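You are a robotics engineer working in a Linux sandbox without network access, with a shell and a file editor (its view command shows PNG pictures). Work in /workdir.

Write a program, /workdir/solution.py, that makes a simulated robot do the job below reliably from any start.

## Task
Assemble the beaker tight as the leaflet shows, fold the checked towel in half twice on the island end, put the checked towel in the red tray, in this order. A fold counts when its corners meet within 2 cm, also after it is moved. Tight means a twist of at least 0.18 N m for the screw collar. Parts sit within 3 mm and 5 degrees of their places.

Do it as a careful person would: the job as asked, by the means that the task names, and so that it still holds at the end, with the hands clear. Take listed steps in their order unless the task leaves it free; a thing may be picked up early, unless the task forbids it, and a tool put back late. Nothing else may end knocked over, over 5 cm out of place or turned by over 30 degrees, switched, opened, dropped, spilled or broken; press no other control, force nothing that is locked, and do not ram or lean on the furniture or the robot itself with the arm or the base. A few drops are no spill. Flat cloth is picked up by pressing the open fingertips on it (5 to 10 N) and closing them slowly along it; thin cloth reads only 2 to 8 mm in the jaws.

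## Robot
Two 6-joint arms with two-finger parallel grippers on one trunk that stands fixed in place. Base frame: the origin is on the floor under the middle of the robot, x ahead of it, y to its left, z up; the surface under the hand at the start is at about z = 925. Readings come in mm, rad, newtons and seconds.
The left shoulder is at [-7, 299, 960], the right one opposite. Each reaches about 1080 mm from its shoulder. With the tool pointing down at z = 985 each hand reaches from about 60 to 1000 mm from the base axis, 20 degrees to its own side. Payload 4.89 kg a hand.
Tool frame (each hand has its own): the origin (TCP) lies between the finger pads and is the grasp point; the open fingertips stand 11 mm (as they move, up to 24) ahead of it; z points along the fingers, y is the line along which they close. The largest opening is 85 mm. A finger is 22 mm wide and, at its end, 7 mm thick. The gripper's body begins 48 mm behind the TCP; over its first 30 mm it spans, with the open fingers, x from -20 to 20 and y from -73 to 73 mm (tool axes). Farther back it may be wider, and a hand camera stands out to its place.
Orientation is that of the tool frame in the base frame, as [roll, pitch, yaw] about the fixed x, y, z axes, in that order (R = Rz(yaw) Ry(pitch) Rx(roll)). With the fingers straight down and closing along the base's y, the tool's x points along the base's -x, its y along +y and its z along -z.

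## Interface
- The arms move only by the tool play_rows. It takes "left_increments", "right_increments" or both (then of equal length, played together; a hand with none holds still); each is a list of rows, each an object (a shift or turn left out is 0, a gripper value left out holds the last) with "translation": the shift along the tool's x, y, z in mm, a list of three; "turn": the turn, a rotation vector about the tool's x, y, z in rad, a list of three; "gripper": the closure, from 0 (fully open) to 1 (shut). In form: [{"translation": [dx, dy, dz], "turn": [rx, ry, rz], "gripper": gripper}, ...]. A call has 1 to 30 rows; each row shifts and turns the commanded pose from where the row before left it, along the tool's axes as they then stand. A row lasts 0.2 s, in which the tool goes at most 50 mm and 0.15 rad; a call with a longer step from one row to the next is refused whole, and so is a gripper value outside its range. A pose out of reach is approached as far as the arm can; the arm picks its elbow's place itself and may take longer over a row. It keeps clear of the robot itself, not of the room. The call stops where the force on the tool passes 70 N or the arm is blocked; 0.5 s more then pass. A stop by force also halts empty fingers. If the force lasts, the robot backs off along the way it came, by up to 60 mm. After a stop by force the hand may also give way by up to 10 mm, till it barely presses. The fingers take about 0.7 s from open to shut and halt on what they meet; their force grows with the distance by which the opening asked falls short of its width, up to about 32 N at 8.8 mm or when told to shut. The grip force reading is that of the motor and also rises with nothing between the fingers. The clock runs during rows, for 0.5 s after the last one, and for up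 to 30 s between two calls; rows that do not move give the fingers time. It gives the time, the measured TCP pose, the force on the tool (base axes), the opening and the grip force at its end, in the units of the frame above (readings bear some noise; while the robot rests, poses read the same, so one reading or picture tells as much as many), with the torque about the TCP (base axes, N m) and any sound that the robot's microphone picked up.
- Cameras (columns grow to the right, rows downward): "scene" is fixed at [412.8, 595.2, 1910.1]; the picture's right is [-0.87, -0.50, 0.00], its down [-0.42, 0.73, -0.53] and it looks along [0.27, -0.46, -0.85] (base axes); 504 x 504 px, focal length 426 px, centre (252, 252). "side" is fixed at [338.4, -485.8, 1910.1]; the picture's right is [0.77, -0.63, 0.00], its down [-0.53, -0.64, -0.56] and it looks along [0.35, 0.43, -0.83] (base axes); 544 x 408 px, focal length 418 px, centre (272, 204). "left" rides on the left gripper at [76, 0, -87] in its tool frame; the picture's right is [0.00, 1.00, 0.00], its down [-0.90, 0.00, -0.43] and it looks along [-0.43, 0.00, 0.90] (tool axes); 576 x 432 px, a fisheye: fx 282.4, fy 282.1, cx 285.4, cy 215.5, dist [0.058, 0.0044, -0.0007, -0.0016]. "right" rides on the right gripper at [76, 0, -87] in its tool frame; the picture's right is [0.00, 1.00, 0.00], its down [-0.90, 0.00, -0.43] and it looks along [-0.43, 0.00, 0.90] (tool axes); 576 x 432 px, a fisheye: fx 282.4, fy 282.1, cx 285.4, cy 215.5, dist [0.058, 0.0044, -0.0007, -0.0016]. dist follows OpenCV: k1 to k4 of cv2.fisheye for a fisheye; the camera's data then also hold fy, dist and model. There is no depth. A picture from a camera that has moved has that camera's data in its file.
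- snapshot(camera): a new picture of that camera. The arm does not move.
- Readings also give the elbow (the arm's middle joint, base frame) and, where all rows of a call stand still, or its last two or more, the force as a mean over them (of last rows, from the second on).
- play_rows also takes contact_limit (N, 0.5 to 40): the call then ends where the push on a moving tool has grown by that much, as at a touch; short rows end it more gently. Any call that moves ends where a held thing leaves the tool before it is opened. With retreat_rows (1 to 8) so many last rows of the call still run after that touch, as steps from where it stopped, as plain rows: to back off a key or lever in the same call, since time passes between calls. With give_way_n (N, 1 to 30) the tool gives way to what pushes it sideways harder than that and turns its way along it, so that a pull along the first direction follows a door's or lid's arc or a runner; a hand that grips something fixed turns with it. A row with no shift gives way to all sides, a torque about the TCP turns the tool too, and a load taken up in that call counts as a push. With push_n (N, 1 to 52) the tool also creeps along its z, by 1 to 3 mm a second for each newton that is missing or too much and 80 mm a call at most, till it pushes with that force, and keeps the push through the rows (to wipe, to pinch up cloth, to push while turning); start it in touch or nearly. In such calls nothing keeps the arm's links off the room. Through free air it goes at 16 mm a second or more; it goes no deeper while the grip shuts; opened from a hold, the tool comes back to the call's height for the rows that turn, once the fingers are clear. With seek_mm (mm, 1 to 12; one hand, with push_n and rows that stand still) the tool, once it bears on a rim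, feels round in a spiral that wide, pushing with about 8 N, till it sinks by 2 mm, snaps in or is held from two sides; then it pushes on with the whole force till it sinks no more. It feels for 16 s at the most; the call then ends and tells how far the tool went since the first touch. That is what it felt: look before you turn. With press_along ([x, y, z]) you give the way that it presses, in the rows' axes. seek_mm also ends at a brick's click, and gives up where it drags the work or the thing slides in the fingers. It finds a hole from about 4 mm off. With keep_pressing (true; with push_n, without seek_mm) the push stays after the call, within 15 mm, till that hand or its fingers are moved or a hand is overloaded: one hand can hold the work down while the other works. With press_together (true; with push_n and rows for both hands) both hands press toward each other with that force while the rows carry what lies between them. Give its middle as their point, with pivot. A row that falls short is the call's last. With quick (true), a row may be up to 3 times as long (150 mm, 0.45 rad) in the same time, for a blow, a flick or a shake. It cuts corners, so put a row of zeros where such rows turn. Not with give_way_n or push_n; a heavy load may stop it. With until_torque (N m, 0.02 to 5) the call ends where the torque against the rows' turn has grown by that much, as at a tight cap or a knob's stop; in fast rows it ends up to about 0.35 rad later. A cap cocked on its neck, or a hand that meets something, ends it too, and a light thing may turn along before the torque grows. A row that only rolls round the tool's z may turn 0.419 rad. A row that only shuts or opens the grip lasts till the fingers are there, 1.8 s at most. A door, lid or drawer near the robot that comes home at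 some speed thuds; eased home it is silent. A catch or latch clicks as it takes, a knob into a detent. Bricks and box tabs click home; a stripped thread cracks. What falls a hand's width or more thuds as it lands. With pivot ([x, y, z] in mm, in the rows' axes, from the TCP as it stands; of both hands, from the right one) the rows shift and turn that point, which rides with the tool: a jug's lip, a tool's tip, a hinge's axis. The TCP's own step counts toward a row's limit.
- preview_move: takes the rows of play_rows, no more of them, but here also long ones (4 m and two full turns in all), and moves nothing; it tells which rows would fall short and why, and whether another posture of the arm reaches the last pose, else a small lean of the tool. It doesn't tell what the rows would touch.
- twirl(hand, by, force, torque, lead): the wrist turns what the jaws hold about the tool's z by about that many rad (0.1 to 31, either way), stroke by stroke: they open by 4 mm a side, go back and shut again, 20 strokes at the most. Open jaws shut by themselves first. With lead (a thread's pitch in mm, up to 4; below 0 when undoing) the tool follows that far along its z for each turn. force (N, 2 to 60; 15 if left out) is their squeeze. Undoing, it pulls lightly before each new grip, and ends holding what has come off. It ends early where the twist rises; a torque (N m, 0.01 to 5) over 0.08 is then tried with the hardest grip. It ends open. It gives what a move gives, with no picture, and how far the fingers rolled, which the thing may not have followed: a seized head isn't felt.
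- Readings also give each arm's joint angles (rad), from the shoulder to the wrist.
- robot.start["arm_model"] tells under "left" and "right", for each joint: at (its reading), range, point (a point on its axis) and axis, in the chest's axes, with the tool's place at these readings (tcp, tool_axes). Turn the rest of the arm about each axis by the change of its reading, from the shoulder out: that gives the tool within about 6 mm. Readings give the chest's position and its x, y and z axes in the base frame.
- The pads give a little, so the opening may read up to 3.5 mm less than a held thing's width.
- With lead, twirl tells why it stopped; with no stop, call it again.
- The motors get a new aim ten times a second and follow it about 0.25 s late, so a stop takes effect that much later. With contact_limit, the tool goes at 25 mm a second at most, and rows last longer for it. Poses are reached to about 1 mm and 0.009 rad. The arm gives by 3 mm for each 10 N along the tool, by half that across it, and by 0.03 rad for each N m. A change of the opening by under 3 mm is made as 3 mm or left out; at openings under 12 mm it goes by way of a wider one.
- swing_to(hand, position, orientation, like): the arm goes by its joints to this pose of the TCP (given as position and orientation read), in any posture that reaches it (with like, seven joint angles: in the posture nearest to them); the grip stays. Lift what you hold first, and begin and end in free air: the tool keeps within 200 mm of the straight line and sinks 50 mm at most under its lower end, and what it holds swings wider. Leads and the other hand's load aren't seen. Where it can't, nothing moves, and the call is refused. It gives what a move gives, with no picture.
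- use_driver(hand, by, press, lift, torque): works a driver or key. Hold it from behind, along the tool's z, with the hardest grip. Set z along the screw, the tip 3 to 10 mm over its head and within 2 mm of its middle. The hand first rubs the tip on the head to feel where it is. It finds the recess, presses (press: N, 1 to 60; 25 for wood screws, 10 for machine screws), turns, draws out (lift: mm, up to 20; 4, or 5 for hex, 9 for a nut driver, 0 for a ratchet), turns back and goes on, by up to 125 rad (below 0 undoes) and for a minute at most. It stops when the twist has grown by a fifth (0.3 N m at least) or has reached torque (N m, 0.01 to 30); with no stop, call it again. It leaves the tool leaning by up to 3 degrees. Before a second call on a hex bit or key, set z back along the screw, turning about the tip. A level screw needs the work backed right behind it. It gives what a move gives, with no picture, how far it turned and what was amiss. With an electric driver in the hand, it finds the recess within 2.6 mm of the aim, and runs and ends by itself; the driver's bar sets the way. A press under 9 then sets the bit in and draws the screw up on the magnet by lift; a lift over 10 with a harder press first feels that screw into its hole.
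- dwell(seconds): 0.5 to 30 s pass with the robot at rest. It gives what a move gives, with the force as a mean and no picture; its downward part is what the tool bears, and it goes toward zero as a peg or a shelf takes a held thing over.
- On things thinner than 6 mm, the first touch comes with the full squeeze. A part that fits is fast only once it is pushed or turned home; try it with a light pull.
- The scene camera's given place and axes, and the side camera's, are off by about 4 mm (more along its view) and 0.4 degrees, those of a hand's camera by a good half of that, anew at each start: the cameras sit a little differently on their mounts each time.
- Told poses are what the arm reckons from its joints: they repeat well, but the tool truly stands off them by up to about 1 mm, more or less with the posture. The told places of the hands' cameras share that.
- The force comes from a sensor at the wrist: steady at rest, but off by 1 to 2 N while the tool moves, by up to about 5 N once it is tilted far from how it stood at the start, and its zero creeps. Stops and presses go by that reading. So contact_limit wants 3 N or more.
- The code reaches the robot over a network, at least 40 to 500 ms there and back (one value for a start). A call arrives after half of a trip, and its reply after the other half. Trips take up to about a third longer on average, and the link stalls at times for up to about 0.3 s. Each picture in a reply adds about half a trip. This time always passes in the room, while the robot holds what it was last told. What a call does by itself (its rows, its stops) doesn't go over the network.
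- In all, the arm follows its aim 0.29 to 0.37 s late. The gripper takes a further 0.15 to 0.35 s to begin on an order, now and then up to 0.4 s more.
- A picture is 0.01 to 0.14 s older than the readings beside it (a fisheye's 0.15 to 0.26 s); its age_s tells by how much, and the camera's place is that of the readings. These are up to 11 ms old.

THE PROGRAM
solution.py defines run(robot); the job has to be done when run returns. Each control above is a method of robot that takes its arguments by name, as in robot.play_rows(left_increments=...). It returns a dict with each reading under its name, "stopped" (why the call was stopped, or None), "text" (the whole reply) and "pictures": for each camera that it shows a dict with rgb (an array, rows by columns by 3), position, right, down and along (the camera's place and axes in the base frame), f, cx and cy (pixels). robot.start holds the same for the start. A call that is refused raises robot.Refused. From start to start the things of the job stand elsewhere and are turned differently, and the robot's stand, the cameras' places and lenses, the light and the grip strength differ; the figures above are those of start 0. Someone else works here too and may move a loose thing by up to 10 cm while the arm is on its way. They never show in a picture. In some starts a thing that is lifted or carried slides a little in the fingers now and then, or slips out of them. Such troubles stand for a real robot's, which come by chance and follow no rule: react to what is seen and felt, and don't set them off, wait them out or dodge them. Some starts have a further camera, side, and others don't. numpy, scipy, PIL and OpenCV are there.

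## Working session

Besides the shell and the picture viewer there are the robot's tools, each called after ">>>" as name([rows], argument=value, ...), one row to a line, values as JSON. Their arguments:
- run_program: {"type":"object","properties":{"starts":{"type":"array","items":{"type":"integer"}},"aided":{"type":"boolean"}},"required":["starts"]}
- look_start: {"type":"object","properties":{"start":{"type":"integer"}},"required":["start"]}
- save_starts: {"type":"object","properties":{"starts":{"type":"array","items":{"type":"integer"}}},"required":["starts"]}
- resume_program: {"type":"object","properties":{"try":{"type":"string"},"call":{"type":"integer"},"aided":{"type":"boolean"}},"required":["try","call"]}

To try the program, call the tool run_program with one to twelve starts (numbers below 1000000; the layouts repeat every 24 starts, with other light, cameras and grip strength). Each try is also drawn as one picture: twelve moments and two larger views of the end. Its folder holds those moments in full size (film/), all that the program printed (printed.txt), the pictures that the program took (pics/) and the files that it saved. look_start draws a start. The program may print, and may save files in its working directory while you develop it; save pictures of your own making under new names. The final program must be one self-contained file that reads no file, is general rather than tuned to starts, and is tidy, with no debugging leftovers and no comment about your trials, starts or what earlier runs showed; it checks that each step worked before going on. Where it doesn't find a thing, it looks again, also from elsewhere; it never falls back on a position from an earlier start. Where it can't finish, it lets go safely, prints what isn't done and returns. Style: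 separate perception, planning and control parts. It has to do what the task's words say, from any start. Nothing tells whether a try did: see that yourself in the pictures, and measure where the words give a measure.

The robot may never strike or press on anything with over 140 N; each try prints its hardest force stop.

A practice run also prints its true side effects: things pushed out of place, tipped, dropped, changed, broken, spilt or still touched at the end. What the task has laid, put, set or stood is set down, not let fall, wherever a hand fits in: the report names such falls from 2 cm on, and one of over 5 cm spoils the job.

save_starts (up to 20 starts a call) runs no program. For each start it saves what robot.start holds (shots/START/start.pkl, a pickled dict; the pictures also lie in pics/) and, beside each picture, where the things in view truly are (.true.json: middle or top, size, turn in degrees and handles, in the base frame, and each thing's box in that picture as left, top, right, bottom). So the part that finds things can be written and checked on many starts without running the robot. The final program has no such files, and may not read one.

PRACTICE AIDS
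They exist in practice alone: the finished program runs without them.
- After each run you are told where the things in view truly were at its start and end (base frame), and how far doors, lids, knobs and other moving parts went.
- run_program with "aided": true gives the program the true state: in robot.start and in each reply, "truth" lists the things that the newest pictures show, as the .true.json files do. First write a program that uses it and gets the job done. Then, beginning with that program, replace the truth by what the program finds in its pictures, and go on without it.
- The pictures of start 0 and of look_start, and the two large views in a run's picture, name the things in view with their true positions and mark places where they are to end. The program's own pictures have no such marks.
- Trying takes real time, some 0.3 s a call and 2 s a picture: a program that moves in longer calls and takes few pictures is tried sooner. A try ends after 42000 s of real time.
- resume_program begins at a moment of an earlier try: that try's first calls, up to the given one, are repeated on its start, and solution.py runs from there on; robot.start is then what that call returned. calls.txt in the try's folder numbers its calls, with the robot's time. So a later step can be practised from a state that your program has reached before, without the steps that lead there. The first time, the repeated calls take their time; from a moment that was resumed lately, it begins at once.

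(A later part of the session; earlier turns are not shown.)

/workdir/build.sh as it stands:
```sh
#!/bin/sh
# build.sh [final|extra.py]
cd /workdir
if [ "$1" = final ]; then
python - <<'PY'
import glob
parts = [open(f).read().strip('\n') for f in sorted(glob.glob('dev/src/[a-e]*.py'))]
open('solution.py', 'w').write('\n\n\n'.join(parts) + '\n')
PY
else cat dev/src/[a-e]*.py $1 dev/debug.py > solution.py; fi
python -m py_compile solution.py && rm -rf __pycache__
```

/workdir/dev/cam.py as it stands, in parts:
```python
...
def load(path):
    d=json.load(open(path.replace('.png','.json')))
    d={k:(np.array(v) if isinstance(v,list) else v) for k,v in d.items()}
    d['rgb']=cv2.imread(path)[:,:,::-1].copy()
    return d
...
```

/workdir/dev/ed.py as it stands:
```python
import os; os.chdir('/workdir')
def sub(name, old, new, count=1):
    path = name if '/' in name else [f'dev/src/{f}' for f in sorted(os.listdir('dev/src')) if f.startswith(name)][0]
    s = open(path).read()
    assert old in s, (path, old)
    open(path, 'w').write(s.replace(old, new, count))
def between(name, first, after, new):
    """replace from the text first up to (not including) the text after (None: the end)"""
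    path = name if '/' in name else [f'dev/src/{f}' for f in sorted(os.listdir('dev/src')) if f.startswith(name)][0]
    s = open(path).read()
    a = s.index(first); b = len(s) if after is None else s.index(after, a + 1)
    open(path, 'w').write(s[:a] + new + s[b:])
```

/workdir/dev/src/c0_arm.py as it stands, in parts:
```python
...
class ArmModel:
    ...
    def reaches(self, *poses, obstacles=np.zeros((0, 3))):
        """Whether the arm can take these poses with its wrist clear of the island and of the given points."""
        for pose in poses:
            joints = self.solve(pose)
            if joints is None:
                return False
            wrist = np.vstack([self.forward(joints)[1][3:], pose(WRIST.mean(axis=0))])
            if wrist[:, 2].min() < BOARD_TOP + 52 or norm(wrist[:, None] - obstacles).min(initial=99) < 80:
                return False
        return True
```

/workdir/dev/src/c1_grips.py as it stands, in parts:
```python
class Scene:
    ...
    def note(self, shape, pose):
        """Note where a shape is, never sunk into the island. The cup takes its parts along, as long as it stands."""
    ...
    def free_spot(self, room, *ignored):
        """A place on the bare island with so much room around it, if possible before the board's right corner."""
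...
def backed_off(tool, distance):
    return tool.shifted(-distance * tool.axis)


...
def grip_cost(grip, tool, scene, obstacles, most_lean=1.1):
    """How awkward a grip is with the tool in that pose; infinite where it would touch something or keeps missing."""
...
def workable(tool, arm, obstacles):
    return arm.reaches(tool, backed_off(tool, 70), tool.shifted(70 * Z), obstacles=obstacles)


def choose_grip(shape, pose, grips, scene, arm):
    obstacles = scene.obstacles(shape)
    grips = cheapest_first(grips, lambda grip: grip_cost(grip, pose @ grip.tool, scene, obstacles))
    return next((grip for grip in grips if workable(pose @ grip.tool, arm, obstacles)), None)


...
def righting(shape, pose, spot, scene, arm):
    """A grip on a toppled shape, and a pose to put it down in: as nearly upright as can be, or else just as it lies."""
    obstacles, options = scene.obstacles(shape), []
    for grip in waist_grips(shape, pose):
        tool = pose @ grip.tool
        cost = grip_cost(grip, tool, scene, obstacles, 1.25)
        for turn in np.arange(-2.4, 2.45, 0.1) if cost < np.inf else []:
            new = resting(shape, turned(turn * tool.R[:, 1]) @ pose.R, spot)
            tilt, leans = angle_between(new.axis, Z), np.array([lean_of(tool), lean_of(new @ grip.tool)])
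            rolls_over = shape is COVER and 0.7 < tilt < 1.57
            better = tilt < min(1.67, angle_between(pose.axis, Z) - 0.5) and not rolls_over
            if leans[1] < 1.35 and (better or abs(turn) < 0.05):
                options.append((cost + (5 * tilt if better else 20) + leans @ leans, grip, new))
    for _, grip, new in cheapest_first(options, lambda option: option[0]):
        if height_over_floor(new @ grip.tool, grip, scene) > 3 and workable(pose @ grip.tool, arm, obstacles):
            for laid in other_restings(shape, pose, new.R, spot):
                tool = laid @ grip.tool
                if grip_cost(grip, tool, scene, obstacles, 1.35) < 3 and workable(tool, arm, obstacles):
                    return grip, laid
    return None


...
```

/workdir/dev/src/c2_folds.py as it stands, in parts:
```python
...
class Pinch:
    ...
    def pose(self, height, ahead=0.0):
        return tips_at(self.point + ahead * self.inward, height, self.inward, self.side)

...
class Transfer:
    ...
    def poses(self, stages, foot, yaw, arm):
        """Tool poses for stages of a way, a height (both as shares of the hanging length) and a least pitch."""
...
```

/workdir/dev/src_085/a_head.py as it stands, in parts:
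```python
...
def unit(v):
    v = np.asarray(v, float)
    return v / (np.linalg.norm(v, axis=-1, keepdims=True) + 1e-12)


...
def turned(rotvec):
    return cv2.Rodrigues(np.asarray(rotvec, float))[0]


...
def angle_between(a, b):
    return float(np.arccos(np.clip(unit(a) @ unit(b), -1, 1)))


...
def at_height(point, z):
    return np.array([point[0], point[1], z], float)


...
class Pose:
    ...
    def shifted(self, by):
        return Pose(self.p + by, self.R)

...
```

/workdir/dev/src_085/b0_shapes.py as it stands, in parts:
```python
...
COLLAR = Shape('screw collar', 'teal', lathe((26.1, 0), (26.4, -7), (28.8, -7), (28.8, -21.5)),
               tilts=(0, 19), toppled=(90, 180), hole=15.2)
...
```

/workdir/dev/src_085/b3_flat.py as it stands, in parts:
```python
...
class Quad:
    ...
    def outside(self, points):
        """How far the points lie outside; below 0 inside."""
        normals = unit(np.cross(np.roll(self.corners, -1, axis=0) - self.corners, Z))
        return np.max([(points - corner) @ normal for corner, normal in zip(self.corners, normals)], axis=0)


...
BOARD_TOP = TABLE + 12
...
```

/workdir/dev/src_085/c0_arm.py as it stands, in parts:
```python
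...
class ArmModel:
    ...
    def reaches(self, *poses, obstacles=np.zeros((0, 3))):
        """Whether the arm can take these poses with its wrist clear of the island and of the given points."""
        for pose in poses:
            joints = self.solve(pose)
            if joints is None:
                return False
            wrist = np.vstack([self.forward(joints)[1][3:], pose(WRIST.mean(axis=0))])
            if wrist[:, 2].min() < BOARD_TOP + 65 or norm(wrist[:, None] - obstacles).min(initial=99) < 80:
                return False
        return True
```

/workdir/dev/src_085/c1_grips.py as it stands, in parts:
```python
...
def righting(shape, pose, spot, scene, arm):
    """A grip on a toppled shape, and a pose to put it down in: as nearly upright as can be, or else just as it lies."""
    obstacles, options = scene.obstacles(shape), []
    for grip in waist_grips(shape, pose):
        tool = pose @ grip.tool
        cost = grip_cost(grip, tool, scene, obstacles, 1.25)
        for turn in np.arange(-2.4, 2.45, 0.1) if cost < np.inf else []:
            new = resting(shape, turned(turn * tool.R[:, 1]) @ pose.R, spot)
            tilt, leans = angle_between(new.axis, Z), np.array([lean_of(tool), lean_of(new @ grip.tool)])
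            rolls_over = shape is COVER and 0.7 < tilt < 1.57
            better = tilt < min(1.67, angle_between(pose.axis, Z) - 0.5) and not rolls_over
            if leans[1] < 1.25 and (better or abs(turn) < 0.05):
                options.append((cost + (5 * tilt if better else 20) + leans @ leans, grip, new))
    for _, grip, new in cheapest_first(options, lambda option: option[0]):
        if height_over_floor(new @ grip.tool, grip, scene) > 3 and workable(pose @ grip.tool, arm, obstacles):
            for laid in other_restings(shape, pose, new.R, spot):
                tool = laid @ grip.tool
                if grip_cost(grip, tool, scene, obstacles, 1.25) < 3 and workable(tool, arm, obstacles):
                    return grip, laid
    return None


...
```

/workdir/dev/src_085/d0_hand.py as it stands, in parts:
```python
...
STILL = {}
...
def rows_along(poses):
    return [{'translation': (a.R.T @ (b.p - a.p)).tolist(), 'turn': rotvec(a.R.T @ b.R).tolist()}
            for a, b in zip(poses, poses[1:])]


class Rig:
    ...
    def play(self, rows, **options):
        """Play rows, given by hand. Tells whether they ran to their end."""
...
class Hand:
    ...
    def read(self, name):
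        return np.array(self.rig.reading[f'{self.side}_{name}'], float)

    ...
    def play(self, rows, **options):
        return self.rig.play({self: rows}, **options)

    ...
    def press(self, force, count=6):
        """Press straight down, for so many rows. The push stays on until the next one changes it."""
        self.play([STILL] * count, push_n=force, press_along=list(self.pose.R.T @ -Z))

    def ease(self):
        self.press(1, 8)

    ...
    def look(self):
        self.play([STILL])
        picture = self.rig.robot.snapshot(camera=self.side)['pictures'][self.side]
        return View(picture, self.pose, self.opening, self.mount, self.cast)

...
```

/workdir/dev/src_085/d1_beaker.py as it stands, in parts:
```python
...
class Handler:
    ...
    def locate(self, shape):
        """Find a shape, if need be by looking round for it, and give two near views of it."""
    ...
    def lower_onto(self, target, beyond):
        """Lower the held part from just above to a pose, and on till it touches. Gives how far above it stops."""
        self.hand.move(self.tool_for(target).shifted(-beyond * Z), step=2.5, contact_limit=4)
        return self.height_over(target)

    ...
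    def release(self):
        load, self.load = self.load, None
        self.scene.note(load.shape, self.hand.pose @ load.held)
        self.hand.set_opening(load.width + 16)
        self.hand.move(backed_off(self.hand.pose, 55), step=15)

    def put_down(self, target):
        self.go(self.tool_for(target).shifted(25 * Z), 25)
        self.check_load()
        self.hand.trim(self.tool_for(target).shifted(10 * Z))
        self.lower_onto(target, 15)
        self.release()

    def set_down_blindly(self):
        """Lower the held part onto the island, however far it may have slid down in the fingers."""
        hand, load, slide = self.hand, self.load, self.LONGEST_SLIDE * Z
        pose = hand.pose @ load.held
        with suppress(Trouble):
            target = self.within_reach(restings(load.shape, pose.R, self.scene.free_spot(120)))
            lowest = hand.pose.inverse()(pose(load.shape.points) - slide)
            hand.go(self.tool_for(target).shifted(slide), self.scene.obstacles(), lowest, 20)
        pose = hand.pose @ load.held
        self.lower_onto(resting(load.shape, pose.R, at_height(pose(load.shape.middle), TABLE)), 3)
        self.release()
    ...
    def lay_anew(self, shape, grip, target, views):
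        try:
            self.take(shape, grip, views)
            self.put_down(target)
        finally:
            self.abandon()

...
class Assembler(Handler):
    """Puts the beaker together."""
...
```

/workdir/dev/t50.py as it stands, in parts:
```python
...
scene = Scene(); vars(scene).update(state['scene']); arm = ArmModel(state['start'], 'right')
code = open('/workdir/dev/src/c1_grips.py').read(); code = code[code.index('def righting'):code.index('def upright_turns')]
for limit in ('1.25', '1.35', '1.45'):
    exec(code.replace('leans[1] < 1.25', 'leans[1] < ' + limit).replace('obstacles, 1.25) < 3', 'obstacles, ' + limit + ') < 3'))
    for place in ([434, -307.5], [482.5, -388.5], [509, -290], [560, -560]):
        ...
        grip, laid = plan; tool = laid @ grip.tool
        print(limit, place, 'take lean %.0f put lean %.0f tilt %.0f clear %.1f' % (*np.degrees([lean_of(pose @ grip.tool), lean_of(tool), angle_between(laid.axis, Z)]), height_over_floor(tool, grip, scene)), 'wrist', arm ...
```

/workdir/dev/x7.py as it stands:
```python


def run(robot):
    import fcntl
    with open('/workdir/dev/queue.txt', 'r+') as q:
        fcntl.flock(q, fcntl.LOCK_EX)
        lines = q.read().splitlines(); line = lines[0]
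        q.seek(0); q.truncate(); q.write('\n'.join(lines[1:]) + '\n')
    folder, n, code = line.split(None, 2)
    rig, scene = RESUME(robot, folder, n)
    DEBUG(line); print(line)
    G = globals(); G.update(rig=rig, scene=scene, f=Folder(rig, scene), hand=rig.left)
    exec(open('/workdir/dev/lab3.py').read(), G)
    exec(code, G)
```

>>> resume_program(try="080_start67", call=283, aided=true)

```text
start 67: the program ran to its end; ended at 718 s after 58 calls; force stops 0; side effects: none; picture: runs/092_start67/film.png
truly, at the start (base frame, mm): beaker cup middle [699.0, -302.0, 990.0], turned -170.0 degrees; handle ring middle [919.0, -282.0, 958.0], turned -53.0 degrees; spout middle [776.0, -316.0, 957.0], turned -7.0 degrees; screw collar middle [587.0, -419.0, 944.0], turned -117.0 degrees; spout cover middle [793.0, -401.0, 959.0], turned 107.0 degrees; checked towel middle [713.0, 23.0, 926.0], its own corners [[563.0, 228.0, 926.0], [564.0, -184.0, 926.0], [864.0, -183.0, 926.0], [861.0, 228.0, 926.0]], 100% lying open; island end top [690.0, -112.0, 925.0], turned -90.0 degrees; tray top [725.0, 353.0, 929.0], turned -83.0 degrees
truly, at the end (base frame, mm): beaker cup middle [467.0, -493.0, 978.0], turned -167.0 degrees; handle ring middle [467.0, -493.0, 993.0], turned 179.0 degrees; spout middle [467.0, -493.0, 1044.0], turned -9.0 degrees; screw collar middle [437.0, -352.0, 936.0], turned -143.0 degrees; spout cover middle [793.0, -401.0, 959.0], turned 107.0 degrees; checked towel middle [713.0, 23.0, 926.0], its own corners [[563.0, 228.0, 926.0], [564.0, -184.0, 926.0], [864.0, -183.0, 926.0], [861.0, 228.0, 926.0]], 100% lying open; island end top [690.0, -112.0, 925.0], turned -90.0 degrees; tray top [725.0,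 353.0, 929.0], turned -83.0 degrees; drying board middle [750.0, -333.0, 957.0], turned -91.0 degrees; orange t-shirt middle [710.0, -588.0, 954.0], its own corners (two of the hem, then the upper outer ends) [[679.0, -600.0, 933.0], [705.0, -607.0, 926.0], [769.0, -675.0, 926.0], [683.0, -489.0, 927.0]], the middle of its top edge [755.0, -572.0, 927.0], 21% lying open; red tray middle [725.0, 353.0, 942.0], turned -83.0 degrees
truly, parts that move: dining end stool seat turns from 0 (shut) to 360 (open) degrees: -0 at the start, -0 to -0 on the way, -0 at the end
080_start67 283 job = Assembler(rig.right, scene); scene.note(COLLAR, Pose(np.array([434, -307.5, 924.6]), turned(np.pi * X))); job.fetch(COLLAR); print('held')
<run_path>.Trouble: a move was stopped: stopped in row 5 (right hand): the held thing left the tool; the commanded pose is now the measured one
```

```bash
cd /workdir && grep -v "support\|follow\|held" runs/092_start67/log.txt | cut -c1-150 | head -30
```

```text
 290  605.3   search screw collar [ 434.1 -307.7  924.8] tilt 180 0.63 0.63 err [ 0.1  0.3 -0.5] truetilt 180
 303  631.5 take screw collar opening 56.40 lean 39.82 Fz -0.40
 311  651.0   lowered 7.42
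 313  654.7   released; Fz 3.60
 313  654.7 put down [ 473.8 -332.   960.1] tilt 65
 321  674.8   search screw collar [ 433.2 -343.8  924.6] tilt 180 0.76 0.76 err [ 0.2  0.2 -0.7] truetilt 180
 327  688.3   search screw collar [ 433.4 -343.9  924.7] tilt 180 0.65 0.65 err [ 0.4  0.1 -0.5] truetilt 180
 340  714.5 take screw collar opening 56.00 lean 39.94 Fz -0.70
 341  717.3 CRASH
Traceback (most recent call last):
  File "solution.py", line 2238, in run
    try: _run(_Spy(robot))
         ~~~~^^^^^^^^^^^^^
  File "solution.py", line 2114, in run
    exec(code, G)
    ~~~~^^^^^^^^^
  File "<string>", line 1, in <module>
  File "solution.py", line 2158, in g
    try: r = f(s, *a, **k)
             ~^^^^^^^^^^^^
  File "solution.py", line 1567, in fetch
    self.lay_anew(shape, *plan, views)
    ~~~~~~~~~~~~~^^^^^^^^^^^^^^^^^^^^^
  File "solution.py", line 1575, in lay_anew
    self.put_down(target)
    ~~~~~~~~~~~~~^^^^^^^^
  File "solution.py", line 2158, in g
    try: r = f(s, *a, **k)
             ~^^^^^^^^^^^^
  File "solution.py", line 1523, in put_down
```

```bash
cd /workdir; python - <<'EOF'
exec(open('/workdir/dev/ed.py').read())
sub('c1', 'leans[1] < 1.35', 'leans[1] < 1.25')
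sub('c1', 'obstacles, 1.35) < 3', 'obstacles, 1.25) < 3')
sub('c0', 'BOARD_TOP + 52', 'BOARD_TOP + 65')
sub('d1', '''        self.lower_onto(target, 15)
        self.release()
''', '''        self.lower_onto(target, 15)
        if self.load.shape is COLLAR and 0.9 < angle_between(target.axis, Z) < 1.5:
            self.roll_up(-unit(at_height(target.axis, 0)))
        self.release()

    def roll_up(self, way):
        """Roll a part that stands on its edge toward upright, so that it does not fall back; it turns in the pads."""
        hand = self.hand
        hand.press(25)
        rows = rows_along([hand.pose.shifted(distance * way) for distance in np.linspace(0, 14, 8)])
        hand.play(rows + [STILL] * 2, push_n=25, press_along=list(hand.pose.R.T @ -Z))
        hand.ease()
''')
EOF
cat >> dev/lab3.py <<'EOF'
def collar(place):
    job = Assembler(rig.right, scene); scene.note(COLLAR, Pose(np.array([*place, 924.6]), turned(np.pi * X)))
    roll = job.roll_up
    def rolled(way):
        p = job.hand.pose.p; roll(way); job.hand.look()
        print('rolled', job.hand.pose.p - p, 'tilt', _T['screw collar']['tilt'], 'F', job.hand.read('ft_force'), job.hand.opening)
    job.roll_up = rolled
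    views = job.locate(COLLAR); pose = scene.poses[COLLAR]
    job.lay_anew(COLLAR, *righting(COLLAR, pose, scene.free_spot(130, COLLAR), scene, job.hand.arm), views)
    job.locate(COLLAR); print('tilt', np.degrees(angle_between(scene.poses[COLLAR].axis, Z)))
EOF
./build.sh dev/x7.py
cat > dev/queue.txt <<'EOF'
080_start67 283 collar([434, -307.5])
EOF
```

```text
(no output)
```

>>> resume_program(try="080_start67", call=283, aided=true)

```text
start 67: the program ran to its end; ended at 703 s after 50 calls; force stops 0; side effects: none; picture: runs/093_start67/film.png
truly, at the start (base frame, mm): beaker cup middle [699.0, -302.0, 990.0], turned -170.0 degrees; handle ring middle [919.0, -282.0, 958.0], turned -53.0 degrees; spout middle [776.0, -316.0, 957.0], turned -7.0 degrees; screw collar middle [587.0, -419.0, 944.0], turned -117.0 degrees; spout cover middle [793.0, -401.0, 959.0], turned 107.0 degrees; checked towel middle [713.0, 23.0, 926.0], its own corners [[563.0, 228.0, 926.0], [564.0, -184.0, 926.0], [864.0, -183.0, 926.0], [861.0, 228.0, 926.0]], 100% lying open; island end top [690.0, -112.0, 925.0], turned -90.0 degrees; tray top [725.0, 353.0, 929.0], turned -83.0 degrees
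truly, at the end (base frame, mm): beaker cup middle [467.0, -493.0, 978.0], turned -167.0 degrees; handle ring middle [467.0, -493.0, 993.0], turned 179.0 degrees; spout middle [467.0, -493.0, 1044.0], turned -9.0 degrees; screw collar middle [522.0, -344.0, 936.0], turned -42.0 degrees; spout cover middle [806.0, -398.0, 959.0], turned 109.0 degrees; checked towel middle [713.0, 23.0, 926.0], its own corners [[563.0, 228.0, 926.0], [564.0, -184.0, 926.0], [864.0, -183.0, 926.0], [861.0, 228.0, 926.0]], 100% lying open; island end top [690.0, -112.0, 925.0], turned -90.0 degrees; tray top [725.0, 353.0, 929.0], turned -83.0 degrees; drying board middle [761.0, -331.0, 957.0], turned -89.0 degrees; orange t-shirt middle [710.0, -588.0, 954.0], its own corners (two of the hem, then the upper outer ends) [[679.0, -600.0, 933.0], [705.0, -607.0, 926.0], [769.0, -675.0, 926.0], [683.0, -489.0, 927.0]], the middle of its top edge [755.0, -572.0, 927.0], 21% lying open; red tray middle [725.0, 353.0, 942.0], turned -83.0 degrees
080_start67 283 collar([434, -307.5])
rolled [13.7 -4.7 -1.4] tilt 60 F [ 2.  -0.7  2.1] 56.0
tilt 0.00017937375905905422
```

```bash
cd /workdir && sed -n 1,60p dev/src/c1_grips.py | grep -n "def obstacles" -A10; grep -n "def grid" -A6 dev/src/*.py; grep -n "^class Quad" -A24 dev/src/b3_flat.py | head -40
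```

```text
53:    def obstacles(self, *ignored):
54-        points = [pose(shape.points * [share, share, 1]) for shape, pose in self.others(*ignored)
55-                  for share in ((1, 0.5) if shape.round else (1,))]
56-        return np.vstack([self.clutter, *points])
57-
58-    def floor(self, points, margin=5):
59-        return np.where(self.board.outside(points) < margin, BOARD_TOP, TABLE + 1)
60-
dev/src/b2_parts.py:10:def grid(centre, radius, step):
dev/src/b2_parts.py-11-    run = np.arange(-(radius // step), radius // step + 1) * step
dev/src/b2_parts.py-12-    return box(run, run, [0]) + centre
dev/src/b2_parts.py-13-
dev/src/b2_parts.py-14-
dev/src/b2_parts.py-15-def peaks(scores, places, count, apart):
dev/src/b2_parts.py-16-    """The indices of the best places, no two of them close together."""
3:class Quad:
4-    """Four corners on the island, anticlockwise from the near right one."""
5-    corners: np.ndarray
6-
7-    @property
8-    def centre(self):
9-        return self.corners.mean(axis=0)
10-
11-    @property
12-    def forward(self):
13-        return unit(self.corners[1] + self.corners[2] - self.corners[0] - self.corners[3])
14-
15-    @property
16-    def leftward(self):
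17-        return np.cross(Z, self.forward)
18-
19-    @property
20-    def size(self):
21-        sides = norm(np.roll(self.corners, -1, axis=0) - self.corners)
22-        return (sides[:2] + sides[2:]) / 2
23-
24-    def corner_toward(self, way):
25-        return self.corners[np.argmax((self.corners - self.centre) @ way)]
26-
27-    def outside(self, points):
```

```bash
cd /workdir && python - <<'EOF'
exec(open('/workdir/dev/ed.py').read())
sub('c1', '''                if grip_cost(grip, tool, scene, obstacles, 1.25) < 3 and workable(tool, arm, obstacles):
                    return grip, laid
''', '''                if clears_board(tool, scene) and grip_cost(grip, tool, scene, obstacles, 1.25) < 3:
                    if workable(tool, arm, obstacles):
                        return grip, laid
''')
sub('c1', '''def choose_grip(''', '''def clears_board(tool, scene):
    """Whether the wrist is high above the board, or else beside it."""
    wrist = backed_off(tool, 155).p
    return wrist[2] > BOARD_TOP + 80 or scene.board.outside(wrist) > 60


def choose_grip(''')
EOF
sed -i "s/for limit in ('1.25', '1.35', '1.45')/for limit in ('1.25',)/; s/'%.1f s' % (time.time() - t))/'%.1f s' % (time.time() - t), backed_off(tool, 155).p, laid.p)/" dev/t50.py; python dev/t50.py; ./build.sh dev/x7.py; cat > dev/queue.txt <<'EOF'
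080_start67 283 collar([434, -307.5])
EOF
```

```text
1.25 [434, -307.5] take lean 40 put lean 69 tilt 71 clear 14.9 wrist [191.77 191.76  84.73] 1.9 s [ 479.19 -167.52 1014.54] [ 482.93 -338.27  959.2 ]
1.25 [482.5, -388.5] take lean 40 put lean 69 tilt 71 clear 14.9 wrist [191.77 191.76  84.73] 1.7 s [ 479.19 -167.52 1014.54] [ 482.93 -338.27  959.2 ]
1.25 [509, -290] take lean 40 put lean 69 tilt 71 clear 14.9 wrist [191.26 191.25  84.73] 2.0 s [ 478.02 -167.55 1014.53] [ 483.01 -338.27  959.19]
1.25 [560, -560] take lean 40 put lean 69 tilt 71 clear 14.9 wrist [206.37 206.35  84.86] 1.5 s [ 537.62 -177.16 1014.52] [ 479.23 -337.66  959.18]
```

>>> resume_program(try="080_start67", call=283, aided=true)

```text
start 67: the program ran to its end; ended at 707 s after 51 calls; force stops 0; side effects: none; picture: runs/094_start67/film.png
truly, at the start (base frame, mm): beaker cup middle [699.0, -302.0, 990.0], turned -170.0 degrees; handle ring middle [919.0, -282.0, 958.0], turned -53.0 degrees; spout middle [776.0, -316.0, 957.0], turned -7.0 degrees; screw collar middle [587.0, -419.0, 944.0], turned -117.0 degrees; spout cover middle [793.0, -401.0, 959.0], turned 107.0 degrees; checked towel middle [713.0, 23.0, 926.0], its own corners [[563.0, 228.0, 926.0], [564.0, -184.0, 926.0], [864.0, -183.0, 926.0], [861.0, 228.0, 926.0]], 100% lying open; island end top [690.0, -112.0, 925.0], turned -90.0 degrees; tray top [725.0, 353.0, 929.0], turned -83.0 degrees
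truly, at the end (base frame, mm): beaker cup middle [467.0, -493.0, 978.0], turned -167.0 degrees; handle ring middle [467.0, -493.0, 993.0], turned 179.0 degrees; spout middle [467.0, -493.0, 1044.0], turned -9.0 degrees; screw collar middle [476.0, -291.0, 936.0], turned 97.0 degrees; spout cover middle [793.0, -401.0, 959.0], turned 107.0 degrees; checked towel middle [713.0, 23.0, 926.0], its own corners [[563.0, 228.0, 926.0], [564.0, -184.0, 926.0], [864.0, -183.0, 926.0], [861.0, 228.0, 926.0]], 100% lying open; island end top [690.0, -112.0, 925.0], turned -90.0 degrees; tray top [725.0, 353.0, 929.0], turned -83.0 degrees; drying board middle [750.0, -333.0, 957.0], turned -91.0 degrees; orange t-shirt middle [710.0, -588.0, 954.0], its own corners (two of the hem, then the upper outer ends) [[679.0, -600.0, 933.0], [705.0, -607.0, 926.0], [769.0, -675.0, 926.0], [683.0, -489.0, 927.0]], the middle of its top edge [755.0, -572.0, 927.0], 21% lying open; red tray middle [725.0, 353.0, 942.0], turned -83.0 degrees
080_start67 283 collar([434, -307.5])
rolled [-0.4 13.9 -5.6] tilt 44 F [ 2.  -0.2  2.1] 56.0
tilt 0.00015434895806565782
```

```bash
cd /workdir; ./build.sh final && cp solution.py dev/final_095.py && rm -rf dev/src_095 && cp -r dev/src dev/src_095; wc -l solution.py; awk 'length>120' solution.py; grep -n "#" solution.py | grep -v "# ====" | cut -c1-170; grep -n "open(\|pickle\|truth\|DEBUG\|print(\|^import\|^from" solution.py; python - <<'EOF'
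import ast, re, collections
src = open('/workdir/solution.py').read(); tree = ast.parse(src)
words = collections.Counter(re.findall(r'[A-Za-z_]\w*', src))
names = [n.name for n in ast.walk(tree) if isinstance(n, (ast.FunctionDef, ast.ClassDef))]
names += [t.id for n in ast.walk(tree) if isinstance(n, ast.Assign) for x in n.targets for t in ast.walk(x) if isinstance(t, ast.Name)]
names += [a.asname or a.name for n in tree.body if isinstance(n, (ast.Import, ast.ImportFrom)) for a in n.names]
print('used once:', sorted({n for n in names if words[n] < 2}))
for f in ast.walk(tree):
    if isinstance(f, ast.FunctionDef):
        used = {n.id for n in ast.walk(f) if isinstance(n, ast.Name) and isinstance(n.ctx, ast.Load)}
        made = {n.id for n in ast.walk(f) if isinstance(n, ast.Name) and isinstance(n.ctx, ast.Store)} | {a.arg for a in f.args.args}
        if made - used - {'_', 'self'}: print(f.name, made - used - {'_', 'self'})
EOF
sed -n 1,14p solution.py
```

```text
2116 solution.py
89:# Shapes: the gripper and the things of the job, each as a list of convex pieces
188:# The heights of the parts' tops over that of the cup: as they are put on, and of the collar once it is tight.
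197:# Perception
537:        # The inner wall of a clear thing looks just like the outer one a little farther off.
742:# Planning
932:# Where a toppled shape can be gripped: its width there, the place, and what speaks against it.
1222:# Control
1803:    # The least and the most that the fingers read with so many layers properly pinched.
2094:# The job
6:from contextlib import suppress
7:from dataclasses import dataclass, field
8:from itertools import product
10:import cv2
11:import numpy as np
12:from scipy import ndimage
13:from scipy.spatial.transform import Rotation
2102:        print(f'Not done: {otherwise} ({trouble}).')
used once: ['__call__', '__matmul__']
"""Assemble the beaker, fold the checked towel in half twice and lay it in the red tray.

Lengths are in mm, angles in rad and forces in N; places are in the base frame unless said otherwise.
The parts of the file: shapes, perception, planning, control, and the job itself.
"""
from contextlib import suppress
from dataclasses import dataclass, field
from itertools import product

import cv2
import numpy as np
from scipy import ndimage
from scipy.spatial.transform import Rotation
```

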